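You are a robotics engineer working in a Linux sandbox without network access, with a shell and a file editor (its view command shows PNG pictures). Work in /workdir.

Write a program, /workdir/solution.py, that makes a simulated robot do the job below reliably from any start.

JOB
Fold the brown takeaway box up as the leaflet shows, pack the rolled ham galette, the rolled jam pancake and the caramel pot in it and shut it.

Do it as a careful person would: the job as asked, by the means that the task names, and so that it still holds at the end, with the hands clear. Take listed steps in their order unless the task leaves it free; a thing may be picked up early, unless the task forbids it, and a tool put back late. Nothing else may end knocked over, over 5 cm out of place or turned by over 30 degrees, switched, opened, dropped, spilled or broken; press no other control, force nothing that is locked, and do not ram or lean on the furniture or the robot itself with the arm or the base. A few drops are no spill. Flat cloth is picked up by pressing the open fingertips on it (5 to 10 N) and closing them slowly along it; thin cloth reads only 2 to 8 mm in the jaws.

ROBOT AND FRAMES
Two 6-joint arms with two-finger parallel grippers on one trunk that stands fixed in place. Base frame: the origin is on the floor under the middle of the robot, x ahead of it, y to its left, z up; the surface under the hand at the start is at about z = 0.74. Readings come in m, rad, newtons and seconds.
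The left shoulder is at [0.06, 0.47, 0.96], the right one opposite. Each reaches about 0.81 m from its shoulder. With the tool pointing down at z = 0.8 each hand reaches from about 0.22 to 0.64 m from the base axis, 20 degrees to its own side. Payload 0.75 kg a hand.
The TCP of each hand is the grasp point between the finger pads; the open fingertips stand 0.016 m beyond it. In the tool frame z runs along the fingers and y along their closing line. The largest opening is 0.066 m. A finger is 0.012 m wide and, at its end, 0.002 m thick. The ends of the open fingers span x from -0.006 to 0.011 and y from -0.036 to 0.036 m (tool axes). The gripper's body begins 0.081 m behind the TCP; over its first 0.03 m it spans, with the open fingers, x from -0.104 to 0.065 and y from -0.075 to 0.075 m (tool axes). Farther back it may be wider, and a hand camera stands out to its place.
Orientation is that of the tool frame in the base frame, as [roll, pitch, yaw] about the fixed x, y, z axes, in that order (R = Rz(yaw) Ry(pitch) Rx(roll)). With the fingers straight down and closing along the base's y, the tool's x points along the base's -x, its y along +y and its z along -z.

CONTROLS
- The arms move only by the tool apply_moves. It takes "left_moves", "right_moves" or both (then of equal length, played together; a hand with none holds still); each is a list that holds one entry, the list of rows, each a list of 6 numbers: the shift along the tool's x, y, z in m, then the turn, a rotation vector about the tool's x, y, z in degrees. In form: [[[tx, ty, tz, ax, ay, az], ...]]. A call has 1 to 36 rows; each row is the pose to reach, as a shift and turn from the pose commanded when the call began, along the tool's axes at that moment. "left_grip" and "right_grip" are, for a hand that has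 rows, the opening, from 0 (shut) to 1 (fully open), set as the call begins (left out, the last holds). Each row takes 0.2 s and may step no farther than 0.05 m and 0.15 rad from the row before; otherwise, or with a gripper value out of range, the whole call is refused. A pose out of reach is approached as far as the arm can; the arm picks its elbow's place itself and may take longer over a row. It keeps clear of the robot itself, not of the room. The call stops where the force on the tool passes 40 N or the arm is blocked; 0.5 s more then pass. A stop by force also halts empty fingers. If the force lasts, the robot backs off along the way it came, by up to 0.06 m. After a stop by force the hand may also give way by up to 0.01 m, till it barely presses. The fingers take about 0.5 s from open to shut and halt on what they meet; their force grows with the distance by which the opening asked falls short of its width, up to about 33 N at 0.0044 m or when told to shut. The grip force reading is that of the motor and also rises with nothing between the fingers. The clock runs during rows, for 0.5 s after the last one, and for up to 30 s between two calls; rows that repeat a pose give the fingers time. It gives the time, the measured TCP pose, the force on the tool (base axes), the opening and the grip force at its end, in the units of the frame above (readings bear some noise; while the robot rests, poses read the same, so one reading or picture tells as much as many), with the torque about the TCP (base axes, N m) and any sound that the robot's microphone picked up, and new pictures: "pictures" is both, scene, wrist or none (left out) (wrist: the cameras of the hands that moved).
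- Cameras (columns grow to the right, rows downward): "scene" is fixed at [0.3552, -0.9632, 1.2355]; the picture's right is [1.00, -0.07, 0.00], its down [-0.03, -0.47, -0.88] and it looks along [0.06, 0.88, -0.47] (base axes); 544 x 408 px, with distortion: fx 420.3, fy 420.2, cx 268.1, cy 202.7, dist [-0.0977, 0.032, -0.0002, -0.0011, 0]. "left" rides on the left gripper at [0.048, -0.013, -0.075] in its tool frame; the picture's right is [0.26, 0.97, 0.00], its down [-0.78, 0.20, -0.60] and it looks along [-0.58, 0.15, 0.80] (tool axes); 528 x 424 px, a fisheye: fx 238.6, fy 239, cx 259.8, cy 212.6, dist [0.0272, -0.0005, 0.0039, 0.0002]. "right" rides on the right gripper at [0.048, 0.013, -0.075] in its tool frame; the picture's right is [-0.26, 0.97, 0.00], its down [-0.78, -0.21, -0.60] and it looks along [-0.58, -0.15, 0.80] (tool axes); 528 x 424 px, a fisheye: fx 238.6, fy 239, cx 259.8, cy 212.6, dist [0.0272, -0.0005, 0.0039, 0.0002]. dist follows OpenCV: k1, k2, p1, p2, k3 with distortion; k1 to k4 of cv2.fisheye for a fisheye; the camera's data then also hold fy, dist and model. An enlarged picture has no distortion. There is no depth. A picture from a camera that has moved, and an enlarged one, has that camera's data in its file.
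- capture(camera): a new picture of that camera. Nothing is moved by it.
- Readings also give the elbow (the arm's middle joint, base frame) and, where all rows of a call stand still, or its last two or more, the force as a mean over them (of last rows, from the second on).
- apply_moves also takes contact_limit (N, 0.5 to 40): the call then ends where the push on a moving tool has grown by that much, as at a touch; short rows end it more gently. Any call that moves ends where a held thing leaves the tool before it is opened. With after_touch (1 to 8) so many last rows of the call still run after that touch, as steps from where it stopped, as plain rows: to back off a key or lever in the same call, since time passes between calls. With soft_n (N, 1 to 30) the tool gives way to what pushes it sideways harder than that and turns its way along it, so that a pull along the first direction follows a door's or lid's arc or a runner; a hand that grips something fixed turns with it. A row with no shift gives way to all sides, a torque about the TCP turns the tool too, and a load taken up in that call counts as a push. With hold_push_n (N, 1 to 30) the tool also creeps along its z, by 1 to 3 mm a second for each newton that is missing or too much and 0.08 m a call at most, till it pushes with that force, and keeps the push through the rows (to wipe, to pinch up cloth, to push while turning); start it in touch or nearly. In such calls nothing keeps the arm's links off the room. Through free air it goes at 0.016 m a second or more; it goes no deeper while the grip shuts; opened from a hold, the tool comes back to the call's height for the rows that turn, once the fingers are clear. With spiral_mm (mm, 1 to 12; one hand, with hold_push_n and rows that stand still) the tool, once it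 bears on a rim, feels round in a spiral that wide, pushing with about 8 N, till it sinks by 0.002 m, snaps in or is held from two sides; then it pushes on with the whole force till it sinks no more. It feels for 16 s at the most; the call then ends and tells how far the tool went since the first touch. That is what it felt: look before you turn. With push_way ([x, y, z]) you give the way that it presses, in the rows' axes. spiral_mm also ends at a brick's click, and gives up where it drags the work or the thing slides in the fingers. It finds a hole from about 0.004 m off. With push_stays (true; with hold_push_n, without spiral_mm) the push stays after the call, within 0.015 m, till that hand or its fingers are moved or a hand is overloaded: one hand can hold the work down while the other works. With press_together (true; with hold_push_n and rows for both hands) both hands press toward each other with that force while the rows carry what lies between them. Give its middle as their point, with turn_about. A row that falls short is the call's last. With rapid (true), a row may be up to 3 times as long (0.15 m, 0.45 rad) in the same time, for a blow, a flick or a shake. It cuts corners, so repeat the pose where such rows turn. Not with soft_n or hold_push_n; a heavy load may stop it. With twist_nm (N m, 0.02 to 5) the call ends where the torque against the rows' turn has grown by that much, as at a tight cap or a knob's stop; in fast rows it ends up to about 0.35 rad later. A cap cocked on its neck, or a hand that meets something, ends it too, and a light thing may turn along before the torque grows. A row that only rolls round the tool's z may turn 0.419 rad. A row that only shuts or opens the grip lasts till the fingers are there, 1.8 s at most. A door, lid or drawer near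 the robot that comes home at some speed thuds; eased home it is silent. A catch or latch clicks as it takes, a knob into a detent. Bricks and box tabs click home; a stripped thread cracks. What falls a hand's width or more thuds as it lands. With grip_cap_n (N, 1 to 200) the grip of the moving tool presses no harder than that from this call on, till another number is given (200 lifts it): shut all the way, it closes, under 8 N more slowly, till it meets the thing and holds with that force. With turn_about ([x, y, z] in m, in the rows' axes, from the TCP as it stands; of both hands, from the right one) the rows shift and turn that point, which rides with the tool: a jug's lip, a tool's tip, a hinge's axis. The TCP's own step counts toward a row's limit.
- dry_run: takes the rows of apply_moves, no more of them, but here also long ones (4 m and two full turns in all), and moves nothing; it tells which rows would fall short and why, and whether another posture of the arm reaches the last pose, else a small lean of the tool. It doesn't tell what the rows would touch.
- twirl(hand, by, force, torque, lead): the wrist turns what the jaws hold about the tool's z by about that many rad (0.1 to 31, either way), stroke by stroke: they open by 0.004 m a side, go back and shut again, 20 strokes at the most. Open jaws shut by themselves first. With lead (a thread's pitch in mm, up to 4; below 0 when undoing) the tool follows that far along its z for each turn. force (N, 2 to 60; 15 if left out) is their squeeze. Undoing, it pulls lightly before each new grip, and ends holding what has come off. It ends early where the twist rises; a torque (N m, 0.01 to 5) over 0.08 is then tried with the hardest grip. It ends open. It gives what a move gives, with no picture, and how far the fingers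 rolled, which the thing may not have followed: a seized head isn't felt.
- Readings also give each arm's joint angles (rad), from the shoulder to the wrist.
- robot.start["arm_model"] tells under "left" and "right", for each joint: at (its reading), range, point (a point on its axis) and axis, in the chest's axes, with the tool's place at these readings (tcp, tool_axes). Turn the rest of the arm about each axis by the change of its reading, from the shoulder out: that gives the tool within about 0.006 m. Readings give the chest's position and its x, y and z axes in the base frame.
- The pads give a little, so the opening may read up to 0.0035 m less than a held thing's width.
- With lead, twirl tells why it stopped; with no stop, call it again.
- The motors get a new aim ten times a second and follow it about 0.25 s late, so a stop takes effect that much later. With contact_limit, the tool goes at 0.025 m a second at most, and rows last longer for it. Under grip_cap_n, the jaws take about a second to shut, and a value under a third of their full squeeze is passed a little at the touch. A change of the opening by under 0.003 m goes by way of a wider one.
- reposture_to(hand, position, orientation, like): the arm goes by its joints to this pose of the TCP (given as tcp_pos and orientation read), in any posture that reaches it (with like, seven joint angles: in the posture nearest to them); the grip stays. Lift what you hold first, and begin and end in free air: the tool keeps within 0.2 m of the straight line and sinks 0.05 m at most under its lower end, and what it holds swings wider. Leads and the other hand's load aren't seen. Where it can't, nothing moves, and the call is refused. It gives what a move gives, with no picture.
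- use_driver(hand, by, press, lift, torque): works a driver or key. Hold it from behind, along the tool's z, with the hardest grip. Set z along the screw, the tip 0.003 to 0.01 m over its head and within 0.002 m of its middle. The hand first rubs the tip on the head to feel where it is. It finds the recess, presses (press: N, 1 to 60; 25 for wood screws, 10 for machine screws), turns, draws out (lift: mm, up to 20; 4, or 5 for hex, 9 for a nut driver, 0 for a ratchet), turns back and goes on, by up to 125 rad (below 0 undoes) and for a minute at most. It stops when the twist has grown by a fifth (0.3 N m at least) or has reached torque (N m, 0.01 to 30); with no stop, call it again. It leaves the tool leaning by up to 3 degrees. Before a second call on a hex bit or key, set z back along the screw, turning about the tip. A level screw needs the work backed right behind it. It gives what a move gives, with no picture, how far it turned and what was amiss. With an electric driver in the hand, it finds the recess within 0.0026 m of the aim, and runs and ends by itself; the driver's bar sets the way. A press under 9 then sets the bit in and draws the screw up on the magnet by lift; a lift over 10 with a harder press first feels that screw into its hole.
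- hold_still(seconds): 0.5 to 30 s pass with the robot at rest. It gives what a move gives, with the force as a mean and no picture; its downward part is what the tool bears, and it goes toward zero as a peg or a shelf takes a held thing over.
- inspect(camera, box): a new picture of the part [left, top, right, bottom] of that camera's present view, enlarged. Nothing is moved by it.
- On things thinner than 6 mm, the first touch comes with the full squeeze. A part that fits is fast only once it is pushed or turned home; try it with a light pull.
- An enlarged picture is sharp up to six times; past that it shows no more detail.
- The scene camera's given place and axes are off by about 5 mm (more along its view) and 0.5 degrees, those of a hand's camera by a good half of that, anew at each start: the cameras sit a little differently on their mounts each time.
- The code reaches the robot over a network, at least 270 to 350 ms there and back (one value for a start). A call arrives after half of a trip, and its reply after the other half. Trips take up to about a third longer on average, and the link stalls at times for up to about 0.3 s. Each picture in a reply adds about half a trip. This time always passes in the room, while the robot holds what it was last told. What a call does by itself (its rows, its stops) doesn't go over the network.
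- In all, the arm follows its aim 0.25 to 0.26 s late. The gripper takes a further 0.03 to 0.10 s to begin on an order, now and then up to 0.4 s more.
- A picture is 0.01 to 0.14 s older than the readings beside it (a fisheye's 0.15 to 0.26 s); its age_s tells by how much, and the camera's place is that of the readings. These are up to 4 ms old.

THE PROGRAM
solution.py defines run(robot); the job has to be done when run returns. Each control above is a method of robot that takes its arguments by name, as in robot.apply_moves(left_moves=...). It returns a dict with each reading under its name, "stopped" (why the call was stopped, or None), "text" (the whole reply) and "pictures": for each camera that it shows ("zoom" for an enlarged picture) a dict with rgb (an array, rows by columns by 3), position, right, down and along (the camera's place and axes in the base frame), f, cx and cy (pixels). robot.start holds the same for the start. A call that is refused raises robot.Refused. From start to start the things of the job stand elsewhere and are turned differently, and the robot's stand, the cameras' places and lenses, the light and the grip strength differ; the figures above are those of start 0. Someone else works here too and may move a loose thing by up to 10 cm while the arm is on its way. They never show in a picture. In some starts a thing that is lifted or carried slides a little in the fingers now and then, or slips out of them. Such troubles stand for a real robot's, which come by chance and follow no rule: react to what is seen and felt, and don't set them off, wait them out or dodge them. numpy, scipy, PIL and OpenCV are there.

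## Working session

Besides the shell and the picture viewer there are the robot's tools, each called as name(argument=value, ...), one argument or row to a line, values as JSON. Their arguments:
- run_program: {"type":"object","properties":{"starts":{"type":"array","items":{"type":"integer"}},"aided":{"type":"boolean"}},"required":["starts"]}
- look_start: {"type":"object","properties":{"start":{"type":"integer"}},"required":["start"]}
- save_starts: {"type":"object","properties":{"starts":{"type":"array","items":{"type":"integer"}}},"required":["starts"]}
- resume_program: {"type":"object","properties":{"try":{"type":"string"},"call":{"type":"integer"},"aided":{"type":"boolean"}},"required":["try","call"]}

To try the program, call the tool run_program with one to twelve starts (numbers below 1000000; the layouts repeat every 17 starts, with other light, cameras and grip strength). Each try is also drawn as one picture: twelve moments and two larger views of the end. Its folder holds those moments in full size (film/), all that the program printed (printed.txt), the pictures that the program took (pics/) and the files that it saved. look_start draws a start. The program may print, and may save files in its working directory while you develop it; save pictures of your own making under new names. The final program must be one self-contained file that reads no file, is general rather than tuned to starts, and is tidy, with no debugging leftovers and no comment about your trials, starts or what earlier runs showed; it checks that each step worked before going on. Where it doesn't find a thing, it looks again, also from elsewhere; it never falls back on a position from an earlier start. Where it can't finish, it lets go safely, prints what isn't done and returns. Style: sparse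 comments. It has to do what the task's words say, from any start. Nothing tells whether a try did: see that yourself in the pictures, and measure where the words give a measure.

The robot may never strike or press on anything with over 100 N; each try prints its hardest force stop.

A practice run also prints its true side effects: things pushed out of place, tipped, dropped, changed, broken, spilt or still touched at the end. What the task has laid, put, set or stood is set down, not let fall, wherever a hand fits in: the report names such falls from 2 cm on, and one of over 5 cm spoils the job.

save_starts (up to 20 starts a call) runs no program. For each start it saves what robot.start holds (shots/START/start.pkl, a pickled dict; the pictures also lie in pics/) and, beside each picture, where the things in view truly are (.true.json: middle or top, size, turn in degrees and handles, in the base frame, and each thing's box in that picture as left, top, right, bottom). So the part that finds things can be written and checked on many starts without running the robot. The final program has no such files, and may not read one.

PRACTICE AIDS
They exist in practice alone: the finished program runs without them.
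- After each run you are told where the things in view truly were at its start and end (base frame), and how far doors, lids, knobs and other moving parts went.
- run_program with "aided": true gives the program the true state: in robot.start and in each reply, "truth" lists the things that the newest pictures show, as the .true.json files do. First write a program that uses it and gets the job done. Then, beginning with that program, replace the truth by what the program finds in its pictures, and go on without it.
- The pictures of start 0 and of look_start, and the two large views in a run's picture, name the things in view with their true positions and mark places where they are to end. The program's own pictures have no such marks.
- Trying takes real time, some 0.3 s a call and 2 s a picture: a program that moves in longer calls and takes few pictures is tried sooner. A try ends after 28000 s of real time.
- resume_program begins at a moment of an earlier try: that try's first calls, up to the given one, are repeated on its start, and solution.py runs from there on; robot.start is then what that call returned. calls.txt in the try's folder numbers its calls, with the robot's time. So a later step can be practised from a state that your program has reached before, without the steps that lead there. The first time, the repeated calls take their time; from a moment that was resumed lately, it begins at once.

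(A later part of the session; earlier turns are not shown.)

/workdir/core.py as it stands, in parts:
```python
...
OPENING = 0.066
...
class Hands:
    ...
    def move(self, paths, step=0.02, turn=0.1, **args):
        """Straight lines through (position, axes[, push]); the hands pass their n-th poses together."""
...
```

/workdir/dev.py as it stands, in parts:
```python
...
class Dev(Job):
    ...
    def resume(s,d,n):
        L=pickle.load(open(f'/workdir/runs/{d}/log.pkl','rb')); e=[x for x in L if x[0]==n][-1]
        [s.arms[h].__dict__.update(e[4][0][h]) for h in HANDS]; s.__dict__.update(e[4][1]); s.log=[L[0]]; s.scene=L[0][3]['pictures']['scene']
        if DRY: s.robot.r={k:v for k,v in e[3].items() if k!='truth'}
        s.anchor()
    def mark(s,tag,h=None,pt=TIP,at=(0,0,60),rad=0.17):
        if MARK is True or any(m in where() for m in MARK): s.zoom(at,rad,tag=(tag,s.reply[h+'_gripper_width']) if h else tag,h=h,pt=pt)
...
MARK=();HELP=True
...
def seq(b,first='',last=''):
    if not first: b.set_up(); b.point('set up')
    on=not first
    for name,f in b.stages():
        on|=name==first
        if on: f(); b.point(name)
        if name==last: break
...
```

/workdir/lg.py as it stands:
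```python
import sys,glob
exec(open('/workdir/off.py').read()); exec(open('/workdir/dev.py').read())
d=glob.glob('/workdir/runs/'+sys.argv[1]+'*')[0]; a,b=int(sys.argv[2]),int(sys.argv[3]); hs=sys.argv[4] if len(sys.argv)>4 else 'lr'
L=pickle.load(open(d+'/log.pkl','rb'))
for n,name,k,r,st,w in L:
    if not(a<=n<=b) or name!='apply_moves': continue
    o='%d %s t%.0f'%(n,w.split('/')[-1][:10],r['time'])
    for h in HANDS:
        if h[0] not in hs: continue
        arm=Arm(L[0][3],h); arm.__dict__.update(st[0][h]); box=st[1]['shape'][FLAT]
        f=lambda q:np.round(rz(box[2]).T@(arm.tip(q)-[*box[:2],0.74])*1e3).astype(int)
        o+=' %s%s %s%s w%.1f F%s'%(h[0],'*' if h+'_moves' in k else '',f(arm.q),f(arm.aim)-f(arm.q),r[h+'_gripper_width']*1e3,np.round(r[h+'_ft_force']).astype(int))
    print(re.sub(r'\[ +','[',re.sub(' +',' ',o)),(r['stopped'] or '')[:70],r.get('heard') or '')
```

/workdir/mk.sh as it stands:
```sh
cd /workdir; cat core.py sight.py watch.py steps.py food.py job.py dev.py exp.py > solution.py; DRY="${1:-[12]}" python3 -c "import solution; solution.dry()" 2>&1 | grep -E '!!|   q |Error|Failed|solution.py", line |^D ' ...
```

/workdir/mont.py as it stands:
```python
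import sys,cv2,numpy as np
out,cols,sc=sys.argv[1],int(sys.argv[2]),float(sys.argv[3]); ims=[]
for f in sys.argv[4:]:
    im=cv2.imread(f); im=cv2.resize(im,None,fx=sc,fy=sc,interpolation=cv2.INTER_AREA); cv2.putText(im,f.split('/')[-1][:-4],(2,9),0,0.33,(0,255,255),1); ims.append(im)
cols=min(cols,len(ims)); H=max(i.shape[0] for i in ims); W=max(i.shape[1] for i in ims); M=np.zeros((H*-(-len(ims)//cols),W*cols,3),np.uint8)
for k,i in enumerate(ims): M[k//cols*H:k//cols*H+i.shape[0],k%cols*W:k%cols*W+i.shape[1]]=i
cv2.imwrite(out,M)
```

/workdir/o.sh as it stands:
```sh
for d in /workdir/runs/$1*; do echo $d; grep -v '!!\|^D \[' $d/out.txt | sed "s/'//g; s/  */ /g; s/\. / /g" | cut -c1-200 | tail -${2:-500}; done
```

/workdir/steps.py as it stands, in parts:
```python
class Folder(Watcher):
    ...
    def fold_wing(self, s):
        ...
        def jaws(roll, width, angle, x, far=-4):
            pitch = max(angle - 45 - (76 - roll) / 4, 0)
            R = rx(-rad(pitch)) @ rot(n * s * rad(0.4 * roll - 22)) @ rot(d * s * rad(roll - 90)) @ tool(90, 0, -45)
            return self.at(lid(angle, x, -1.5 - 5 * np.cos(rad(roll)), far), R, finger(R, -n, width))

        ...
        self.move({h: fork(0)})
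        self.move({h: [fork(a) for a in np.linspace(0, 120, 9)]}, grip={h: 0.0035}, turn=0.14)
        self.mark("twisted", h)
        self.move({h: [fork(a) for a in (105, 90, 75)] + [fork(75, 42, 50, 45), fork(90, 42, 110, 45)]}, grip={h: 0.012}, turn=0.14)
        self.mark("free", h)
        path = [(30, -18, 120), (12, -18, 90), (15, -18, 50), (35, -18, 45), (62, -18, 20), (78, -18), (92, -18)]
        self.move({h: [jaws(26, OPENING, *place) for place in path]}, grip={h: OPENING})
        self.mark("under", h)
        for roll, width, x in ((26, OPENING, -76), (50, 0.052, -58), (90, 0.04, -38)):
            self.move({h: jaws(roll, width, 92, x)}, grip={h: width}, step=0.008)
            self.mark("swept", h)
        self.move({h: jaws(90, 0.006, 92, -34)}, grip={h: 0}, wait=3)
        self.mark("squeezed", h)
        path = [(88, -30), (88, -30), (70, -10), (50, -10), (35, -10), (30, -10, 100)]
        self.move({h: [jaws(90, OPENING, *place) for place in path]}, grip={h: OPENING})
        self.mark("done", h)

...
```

resume_program(
  try="061_start12",
  call=135,
  aided=true,
)

```text
start 12: the program ran to its end; ended at 830 s after 251 calls; force stops 0; side effects: none; picture: runs/065_start12/film.png
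truly, at the start (base frame, m): brown takeaway box middle [0.4, -0.122, 0.741], turned 179.0 degrees; rolled ham galette middle [0.539, 0.119, 0.752], turned 26.0 degrees; brown takeaway box inside top [0.4, -0.124, 0.743], turned 179.0 degrees; rolled jam pancake middle [0.425, 0.163, 0.752], turned -98.0 degrees; caramel pot middle [0.336, 0.225, 0.749], turned 149.0 degrees; brown takeaway box inner wall middle [0.402, 0.048, 0.741], turned to -0.0 degrees (shut 90.0, open 0.0); brown takeaway box wall top middle [0.402, 0.019, 0.741], turned to -0.0 degrees (shut 90.0, open 0.0); brown takeaway box front wall middle [0.401, -0.011, 0.741], turned to -0.0 degrees (shut 90.0, open 0.0); brown takeaway box right front ear middle [0.281, -0.01, 0.741], turned to -0.0 degrees (shut 90.0, open 0.0); brown takeaway box right side middle [0.279, -0.12, 0.741], turned to 0.0 degrees (shut 90.0, open 0.0); brown takeaway box left front ear middle [0.522, -0.014, 0.741], turned to -0.0 degrees (shut 90.0, open 0.0); brown takeaway box right back ear middle [0.278, -0.23, 0.741], turned to 0.0 degrees (shut 90.0, open 0.0); brown takeaway box back wall middle [0.398, -0.233, 0.741], turned to -0.0 degrees (shut 90.0, open 0.0); brown takeaway box right lid wing middle [0.287, -0.34, 0.741], turned to 0.0 degrees (shut 90.0, open 0.0); brown takeaway box left side middle [0.52, -0.124, 0.741], turned to 0.0 degrees (shut 90.0, open 0.0); brown takeaway box lid middle [0.397, -0.338, 0.741], turned to 0.0 degrees (shut 90.0, open 0.0)
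truly, at the end (base frame, m): brown takeaway box middle [0.379, -0.024, 0.741], turned -179.0 degrees; rolled ham galette middle [0.441, -0.028, 0.755], turned 88.0 degrees; brown takeaway box inside top [0.379, -0.025, 0.743], turned -179.0 degrees; rolled jam pancake middle [0.317, -0.037, 0.755], turned -88.0 degrees; caramel pot middle [0.38, -0.024, 0.752], turned 148.0 degrees; brown takeaway box lid flap middle [0.381, -0.136, 0.961], turned to -12.7 degrees (shut 90.0, open 0.0); brown takeaway box wall top middle [0.377, 0.057, 0.794], turned to 91.0 degrees (shut 90.0, open 0.0); brown takeaway box front wall middle [0.377, 0.061, 0.768], turned to 89.5 degrees (shut 90.0, open 0.0); brown takeaway box inner wall middle [0.377, 0.054, 0.768], turned to 88.2 degrees (shut 90.0, open 0.0); brown takeaway box lid middle [0.381, -0.138, 0.861], turned to 44.5 degrees (shut 90.0, open 0.0); brown takeaway box right lid wing middle [0.293, -0.119, 0.863], turned to 94.5 degrees (shut 90.0, open 0.0); brown takeaway box left lid wing middle [0.49, -0.128, 0.863], turned to 20.7 degrees (shut 90.0, open 0.0); brown takeaway box right side middle [0.284, -0.026, 0.768], turned to 89.4 degrees (shut 90.0, open 0.0); brown takeaway box left side middle [0.473, -0.022, 0.768], turned to 89.4 degrees (shut 90.0, open 0.0); brown takeaway box back wall middle [0.381, -0.125, 0.762], turned to 49.0 degrees (shut 90.0, open 0.0); brown takeaway box right back ear middle [0.315, -0.107, 0.768], turned to 86.6 degrees (shut 90.0, open 0.0)
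truly, parts that move: brown takeaway box inner wall turns from 90 (shut) to 0 (open) degrees: -0 at the start, -0 to 109 on the way, 88.2 at the end; brown takeaway box wall top turns from 90 (shut) to 0 (open) degrees: -0 at the start, -0 to 97.1 on the way, 91 at the end; brown takeaway box front wall turns from 90 (shut) to 0 (open) degrees: -0 at the start, -0 to 90.6 on the way, 89.5 at the end; brown takeaway box right front ear turns from 90 (shut) to 0 (open) degrees: -0 at the start, -0 to 90.2 on the way, 89.6 at the end; brown takeaway box right side turns from 90 (shut) to 0 (open) degrees: 0 at the start, 0 to 92 on the way, 89.4 at the end; brown takeaway box left front ear turns from 90 (shut) to 0 (open) degrees: -0 at the start, -0 to 133.3 on the way, 89.6 at the end; brown takeaway box right back ear turns from 90 (shut) to 0 (open) degrees: 0 at the start, 0 to 163.8 on the way, 86.6 at the end; brown takeaway box back wall turns from 90 (shut) to 0 (open) degrees: -0 at the start, -0.2 to 90.5 on the way, 49 at the end
```

```bash
cd /workdir && sh o.sh 065 | sed 's/\[[^]]*\]$//'
```

```text
/workdir/runs/065_start12
#142 (curl, 0.0537) I17 T65 F91 EFp129 Sp76 box [367.8 -69 -1.1] [10.4 37.9 62.2] 
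#145 (alone, 0.054) box [368.2 -69 -1.1] [10.9 37.3 60.8] 
#151 (changed, 0.0543) T75 Sn89 EFp90 Sp92 box [368.2 -68.2 -1 ] [ 9.6 36.3 55.7] 
#154 (roll, 0.0473) I21 T92 Sp89 box [368.2 -68.2 -1 ] [ 8.7 39.4 39.5] 
#156 (roll, 0.0416) I32 T97 box [369 -68 -0.6] [ 8.4 45.6 28.1] 
 >> 157 roll_front held
#161 (roll, 0.0316) I48 box [369.2 -69.2 -0.3] [ 7.6 53 21 ] 
 >> 162 roll_front held
 >> 163 roll_front held
 >> 164 roll_front held
 >> 166 roll_front held
 >> 167 roll_front held
#170 (roll, 0.0224) I70 T91 box [373.8 -74 -0.5] [ 2.1 63.1 18.2] 
#172 (shut, 0.0084) I108 T72 box [374 -73 -0.6] [ 2.2 79.9 20.4] 
L178 seat_front box 372 -73 -1.1 err -0.4 -0.1 0.2 56 0.89 {I: 90, T: 90}
#181 (seat, 0.0) I98 T82 box [373.2 -73.2 -1 ] [-78.4 80 55.9] 
#183 (seated, 0.0) I90 T89 box [373.2 -73.2 -1 ] [-77 78.3 53.9] 
#187 (both, 0.0) I86 T94 box [373 -73.4 -0.8] [44 80.8 54.4] 
L193 inner_wall box 373 -74 -0.7 err -0.0 0.4 0.2 302 0.95 
@193 t432 inner wall
L200 hold_at box 364 -29 -0.3 err -0.6 -0.9 0.1 154 0.99 
L212 back_ears EBn85 EBp84 box 364 -29 -0.3 err -0.2 -2.2 0.1 135 0.99 
@212 t476 back ears
L223 back_wall B31 box 366 -28 -0.2 err -1.4 -0.0 0.6 197 0.97 
@223 t503 back wall
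L227 hold_at box 366 -31 -1.0 err -0.1 0.4 0.4 194 0.97 
#232 (fork, 0.003) L6 box [366.9 -31.7 -0.9] [ 116.7 -227.3 99 ] 
#235 (twisted, 0.0046) L1 K-5 Wp109 box [366 -33.2 -1.5] [ 84 -190.9 140.1] 
#237 (free, 0.0116) K-2 Wp56 box [364.6 -33.6 -2.2] [ 98.3 -256.3 222.6] 
#239 (under, 0.0659) B88 L7 EBp90 box [365 -33.2 -2.1] [103.2 -67.6 177.4] 
#241 (swept, 0.0659) B85 Wp93 box [361 -34.8 -3.6] [ 66 -74.8 180.7] 
#243 (swept, 0.0524) Wp107 box [358 -35 -4.8] [ 70 -60.7 174.1] 
#245 (swept, 0.0408) B89 Wp121 box [358 -35 -4.8] [ 65.2 -53.1 169.1] 
#247 (squeezed, 0.0356) B86 Wp131 box [358.2 -35 -4.8] [ 59.6 -60.9 170.4] 
#249 (done, 0.0656) L0 EBp86 Wp72 box [358.5 -34.9 -4.8] [ 109.7 -286.9 160.4] 
L254 wing B38 box 358 -34 -4.2 err -1.2 0.7 0.3 176 0.94 
@254 t566 far wing
L258 hold_at box 388 -31 6.2 err -1.1 0.5 0.3 242 1.00 
#262 (fork, 0.003) L6 box [388.3 -31.9 6.2] [-114.1 -228.3 98.3] 
#265 (twisted, 0.0049) Wn108 L3 box [388.7 -32.1 6.1] [ -78.5 -189.1 139.4] 
#267 (free, 0.0119) Wn55 box [390 -32.2 6.8] [ -94.7 -260.4 221.7] 
#270 (under, 0.0659) EBn89 B87 L6 box [390 -32.4 7 ] [-104.9 -69.8 178 ] 
#272 (swept, 0.0659) Wn90 K1 box [395 -31.8 8.9] [-64.7 -60.9 177.8] 
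#274 (swept, 0.0527) B90 Wn102 L15 box [398.6 -30.2 10.5] [-74.9 -49.8 174.2] 
#276 (swept, 0.0397) B86 Wn119 box [399.2 -30.4 10.7] [-75.7 -48.1 169.4] 
#278 (squeezed, 0.0046) Wn172 L10 box [399.2 -30.4 10.7] [-74.1 -69.5 173.6] 
#280 (done, 0.0659) EBn86 Wn95 L4 box [398.8 -29.9 10.3] [-110.8 -290 159.7] 
L285 wing B37 box 398 -29 10.5 err -0.9 0.4 0.2 201 0.99 
@285 t628 near wing
L289 hold_at box 364 -31 -0.9 err -1.6 -0.0 0.3 142 0.89 
#293 (fork, 0.0) L22 K7 box [367 -29 0.] [ -9.2 -273.7 123.5] 
#295 (twisted, 0.0) L54 K103 box [368.1 -28.2 0.2] [ -5.7 -275.9 113.9] 
#297 (done, 0.03) L26 K54 box [369 -28 0.6] [ -13.1 -260.9 194.8] 
L305 tuck box 368 -27 0.6 err -1.4 1.0 0.2 429 0.91 {EFn: 82, B: 14}
@305 t668 tuck
D carry galette [518 211 270.] -> [419 -32 451.] lean 24 off -2 cpu 5
F308 galette true [520 212 752 90 0] uv [154 238.] err -2 0 0 True
F317 galette true [417 -31 755 90 0] uv [48 -4.] err 0 1 0 True
@317 t697 galette
D carry pancake [426 164 84.] -> [317 -34 91.] lean 7 off 0 cpu 6
F320 pancake true [425 163 752 -98 0] uv [ 58 190.] err 1 1 1 True
F329 pancake true [317 -36 755 -91 0] uv [-52 -7.] err 0 1 0 True
@329 t722 pancake
D carry pot [309 271 0.] -> [368 -27 105.] lean 7 off 0 cpu 6
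F332 pot true [311 272 749 148 0] uv [-54 301.] err -1 0 0 True
F341 pot true [370 -28 752 148 0] uv [ 1 -0.] err 0 0 0 True
@341 t747 pot
L346 close B13 box 368 -27 0.6 err -0.9 1.1 0.2 463 0.96 
L353 hold_at box 369 -29 -0.3 err -1.2 0.8 0.4 284 1.00 {EFp: 80}
#356 (under, 0.0) B41 L39 box [369.8 -29.8 -0.3] [ -1.9 -140.2 129.7] 
#358 (corner, 0.0659) EBn89 B84 EBp89 box [369.8 -29.9 -0.2] [ 0.3 -74 67.7] 
#361 (stop, 0.0205) I89 T90 box [371 -25 -0.7] [-3 79.1 49.2] 
#363 (half, 0.0659) L46 K48 Wp67 box [382 -16 1.4] [ -0.6 -78.9 75.8] 
#367 (over, 0.0659) Wp61 box [378 -10 2.] [ -9.3 67.6 107.7] 
#369 (folded, 0.0343) B87 box [378 -10 2.] [-8.7 53.7 85.2] 
#371 (pushed, 0.0348) box [378 -10.1 2.2] [-5.4 35.3 84 ] 
#373 (in, 0.0321) B90 L58 K19 box [378 -10.1 2.2] [-3.4 31.8 83.6] 
#375 (down, 0.0659) L68 K-14 box [373.7 -4 2.4] [ -3.8 -69.9 61.6] 
#377 (pressed, 0.0) L82 K-67 box [379.2 -23.1 1.1] [-4.3 66.7 49.5] 
#379 (right off, 0.0) B87 L70 K-13 box [379.2 -23.1 1.1] [-4.4 65.8 49.3] 
#381 (shut, 0.0) B78 L57 Wp21 box [378.7 -24 1 ] [-11.1 55.5 110.3] 
L386 close B49 L44 box 378 -24 1.1 err -2.7 -12.6 0.3 176 0.40 {T: 110, F: 77, EFp: 80, B: 86, L: 89, K: 90, Wp: 102}
@386 t829 close
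```

```bash
cd /workdir/runs/065*; python3 ../../mont.py /tmp/m.png 5 0.55 z239.png z241.png z243.png z245.png z247.png z270.png z272.png z274.png z276.png z278.png; cd ../..; python3 lg.py 065 228 248 r; python3 lg.py 065 268 278 r
```

```text
228 fold_wing t517 r* [97 -281 178][27 -24 -16] w65.6 F[-11 -1 -1]  
229 fold_wing t520 r* [125 -304 162][-1 -1 0] w65.6 F[-12 1 1]  
230 fold_wing t522 r* [116 -227 99][-1 0 -1] w65.6 F[2 0 4]  
231 fold_wing t524 r* [116 -229 99][-1 2 -1] w3.0 F[-6 -2 5]  
233 fold_wing t526 r* [117 -208 124][-2 2 0] w1.9 F[-2 -1 -6]  
234 fold_wing t530 r* [81 -195 140][-5 5 0] w4.6 F[14 3 0]  
236 fold_wing t534 r* [89 -262 223][0 0 0] w11.6 F[12 2 -1]  
238 fold_wing t542 r* [100 -73 177][0 2 2] w65.9 F[-10 -10 -2]  
240 fold_wing t545 r* [57 -82 181][-15 11 -2] w65.9 F[15 9 0]  
242 fold_wing t547 r* [57 -70 174][-9 7 -1] w52.4 F[-8 -10 -2]  
244 fold_wing t550 r* [53 -62 169][-2 2 0] w40.8 F[-15 -16 0]  
246 fold_wing t552 r* [47 -69 170][8 -8 0] w35.6 F[17 19 1]  
248 fold_wing t558 r* [81 -298 160][-2 0 0] w65.6 F[1 0 -7]  
268 fold_wing t600 r* [-100 -295 68][0 224 111] w65.9 F[8 0 -6]  
269 fold_wing t604 r* [-102 -72 178][2 1 1] w65.9 F[-7 -9 -1]  
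271 fold_wing t607 r* [-54 -65 178][12 -6 1] w65.9 F[-14 -11 -2]  
273 fold_wing t610 r* [-60 -55 174][12 -8 -1] w52.7 F[0 6 0]  
275 fold_wing t613 r* [-60 -54 169][9 -6 0] w39.7 F[-8 -10 2]  
277 fold_wing t615 r* [-57 -75 174][2 -2 -4] w4.6 F[6 11 3]  
```

View /tmp/m.png

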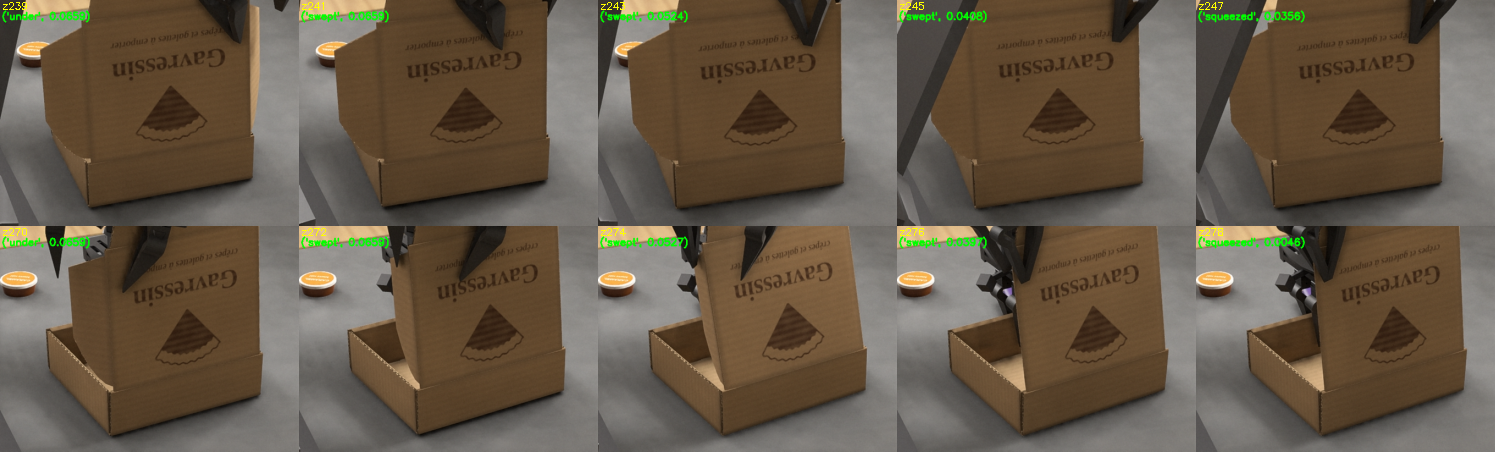

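```bash
cd /workdir && python3 - <<'EOF'
s=open('steps.py').read()
a=s.index("        for roll, width, x in ((26, OPENING, -76)"); b=s.index("        self.mark(\"squeezed\"")
s=s[:a]+'''        self.move({h: [jaws(28, OPENING, 92, -35), jaws(36, OPENING, 92, -52)]}, step=0.008)
        self.mark("swept", h)
        roll = [jaws(a, width / 1000, 92, x) for a, width, x in ((40, 60, -50), (50, 52, -47), (70, 38, -44), (90, 18, -42))]
        self.move({h: roll}, grip={h: 0}, grip_cap_n=14, turn=0.05)
        self.mark("rolled", h)
        self.move({h: jaws(90, 0.006, 92, -40)}, grip={h: 0}, grip_cap_n=200, wait=3)
'''+s[b:]
open('steps.py','w').write(s)
EOF
cat > exp.py <<'EOF'
HELP=False;MARK=('fold_wing',)
def go(b): b.resume('065_start12',223); seq(b,'far wing','near wing')
EOF
sh mk.sh
```

```text
D start 12
D time 620
```

resume_program(
  try="065_start12",
  call=223,
  aided=true,
)

```text
start 12: the program ran to its end; ended at 632 s after 60 calls; force stops 0; side effects: crepe box front is still touched; crepe box inner is still touched; picture: runs/066_start12/film.png
truly, at the start (base frame, m): brown takeaway box middle [0.4, -0.122, 0.741], turned 179.0 degrees; rolled ham galette middle [0.539, 0.119, 0.752], turned 26.0 degrees; brown takeaway box inside top [0.4, -0.124, 0.743], turned 179.0 degrees; rolled jam pancake middle [0.425, 0.163, 0.752], turned -98.0 degrees; caramel pot middle [0.336, 0.225, 0.749], turned 149.0 degrees; brown takeaway box inner wall middle [0.402, 0.048, 0.741], turned to -0.0 degrees (shut 90.0, open 0.0); brown takeaway box wall top middle [0.402, 0.019, 0.741], turned to -0.0 degrees (shut 90.0, open 0.0); brown takeaway box front wall middle [0.401, -0.011, 0.741], turned to -0.0 degrees (shut 90.0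, open 0.0); brown takeaway box right front ear middle [0.281, -0.01, 0.741], turned to -0.0 degrees (shut 90.0, open 0.0); brown takeaway box right side middle [0.279, -0.12, 0.741], turned to 0.0 degrees (shut 90.0, open 0.0); brown takeaway box left front ear middle [0.522, -0.014, 0.741], turned to -0.0 degrees (shut 90.0, open 0.0); brown takeaway box right back ear middle [0.278, -0.23, 0.741], turned to 0.0 degrees (shut 90.0, open 0.0); brown takeaway box back wall middle [0.398, -0.233, 0.741], turned to -0.0 degrees (shut 90.0, open 0.0); brown takeaway box right lid wing middle [0.287, -0.34, 0.741], turned to 0.0 degrees (shut 90.0, open 0.0); brown takeaway box left side middle [0.52, -0.124, 0.741], turned to 0.0 degrees (shut 90.0, open 0.0); brown takeaway box lid middle [0.397, -0.338, 0.741], turned to 0.0 degrees (shut 90.0, open 0.0)
truly, at the end (base frame, m): brown takeaway box middle [0.381, -0.036, 0.742], turned -175.0 degrees; rolled ham galette middle [0.52, 0.212, 0.752], turned 90.0 degrees; brown takeaway box inside top [0.381, -0.038, 0.743], turned -175.0 degrees; rolled jam pancake middle [0.425, 0.163, 0.752], turned -98.0 degrees; caramel pot middle [0.311, 0.272, 0.749], turned 148.0 degrees; brown takeaway box front wall middle [0.374, 0.048, 0.768], turned to 89.6 degrees (shut 90.0, open 0.0); brown takeaway box inner wall middle [0.375, 0.041, 0.768], turned to 86.7 degrees (shut 90.0, open 0.0); brown takeaway box wall top middle [0.374, 0.044, 0.794], turned to 93.8 degrees (shut 90.0, open 0.0); brown takeaway box lid flap middle [0.403, -0.299, 0.891], turned to 0.2 degrees (shut 90.0, open 0.0); brown takeaway box left side middle [0.475, -0.028, 0.769], turned to 89.6 degrees (shut 90.0, open 0.0); brown takeaway box right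 side middle [0.287, -0.044, 0.769], turned to 89.6 degrees (shut 90.0, open 0.0); brown takeaway box lid middle [0.397, -0.222, 0.826], turned to -0.3 degrees (shut 90.0, open 0.0); brown takeaway box right lid wing middle [0.31, -0.219, 0.844], turned to 99.0 degrees (shut 90.0, open 0.0); brown takeaway box left lid wing middle [0.482, -0.204, 0.844], turned to 99.0 degrees (shut 90.0, open 0.0); brown takeaway box left back ear middle [0.453, -0.113, 0.769], turned to 85.9 degrees (shut 90.0, open 0.0); brown takeaway box right back ear middle [0.323, -0.124, 0.769], turned to 85.9 degrees (shut 90.0, open 0.0)
truly, parts that move: brown takeaway box inner wall turns from 90 (shut) to 0 (open) degrees: -0 at the start, -0 to 109 on the way, 86.7 at the end; brown takeaway box wall top turns from 90 (shut) to 0 (open) degrees: -0 at the start, -0 to 97.1 on the way, 93.8 at the end; brown takeaway box front wall turns from 90 (shut) to 0 (open) degrees: -0 at the start, -0 to 90.6 on the way, 89.6 at the end; brown takeaway box right front ear turns from 90 (shut) to 0 (open) degrees: -0 at the start, -0 to 90.2 on the way, 89.6 at the end; brown takeaway box right side turns from 90 (shut) to 0 (open) degrees: 0 at the start, 0 to 92 on the way, 89.6 at the end; brown takeaway box left front ear turns from 90 (shut) to 0 (open) degrees: -0 at the start, -0 to 133.3 on the way, 89.6 at the end; brown takeaway box right back ear turns from 90 (shut) to 0 (open) degrees: 0 at the start, 0 to 163.8 on the way, 85.9 at the end; brown takeaway box back wall turns from 90 (shut) to 0 (open) degrees: -0 at the start, -0.2 to 87.9 on the way, 39.5 at the end
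```

```bash
cd /workdir && sh o.sh 066 | sed 's/\[[^]]*\]$//'; tail -3 runs/065*/calls.txt
```

```text
/workdir/runs/066_start12
L229 hold_at box 366 -30 -0.8 err -0.4 0.6 0.4 197 0.97 
#234 (fork, 0.003) L8 box [366.9 -30.7 -0.9] [ 116.6 -223.2 98 ] 
#237 (twisted, 0.0046) L1 K-5 Wp109 box [366 -32.2 -1.5] [ 84.4 -189.3 140.6] 
#239 (free, 0.0116) K-2 Wp56 box [365.2 -33 -1.8] [ 96.1 -255.9 223.5] 
#241 (under, 0.0656) B88 L7 EBp90 box [365.8 -33 -1.8] [102.1 -65.9 178.9] 
#243 (swept, 0.0659) Wp85 box [365.8 -33 -1.8] [ 72.2 -64.6 178.5] 
#245 (rolled, 0.007) Wp172 box [365.2 -33 -1.8] [ 59.1 -71.3 172.3] 
#247 (squeezed, 0.007) B85 box [365.2 -33 -1.8] [ 58.9 -75.5 172.4] 
#249 (done, 0.0659) L0 EBp86 Wp99 box [365.1 -33 -1.9] [ 88 -292.4 160.4] 
L254 wing B39 box 365 -32 -1.9 err 0.1 0.8 0.4 194 0.94 
@254 t568 far wing
L258 hold_at box 378 -34 4.2 err -0.7 0.1 0.2 219 1.00 
#262 (fork, 0.003) L7 box [378.2 -35.2 4.1] [-113.4 -227.1 99 ] 
#265 (twisted, 0.0041) Wn112 L1 box [378.3 -36 3.7] [ -77.6 -188.9 140.7] 
#267 (free, 0.0122) Wn59 box [379 -36.2 4 ] [ -90.4 -260.1 223.2] 
#270 (under, 0.0659) EBn89 B87 L6 box [379.6 -36.4 4.2] [-104.3 -69.9 178.9] 
#272 (swept, 0.0659) Wn81 box [379.8 -36.2 4.2] [-72.1 -62.4 176.7] 
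#274 (rolled, 0.0065) Wn172 box [380.7 -36.4 4.6] [-59.8 -64.2 171 ] 
#276 (squeezed, 0.0065) box [380.9 -36.4 4.6] [-59.9 -70.2 171.5] 
#278 (done, 0.0659) EBn86 Wn99 L0 box [380.9 -36.4 4.6] [ -84.1 -294 161.1] 
L283 wing B40 box 381 -36 4.7 err -0.4 0.9 0.5 192 0.97 
@283 t630 near wing
384 828.6 s apply_moves
385 829.0 s capture
386 829.5 s capture
```

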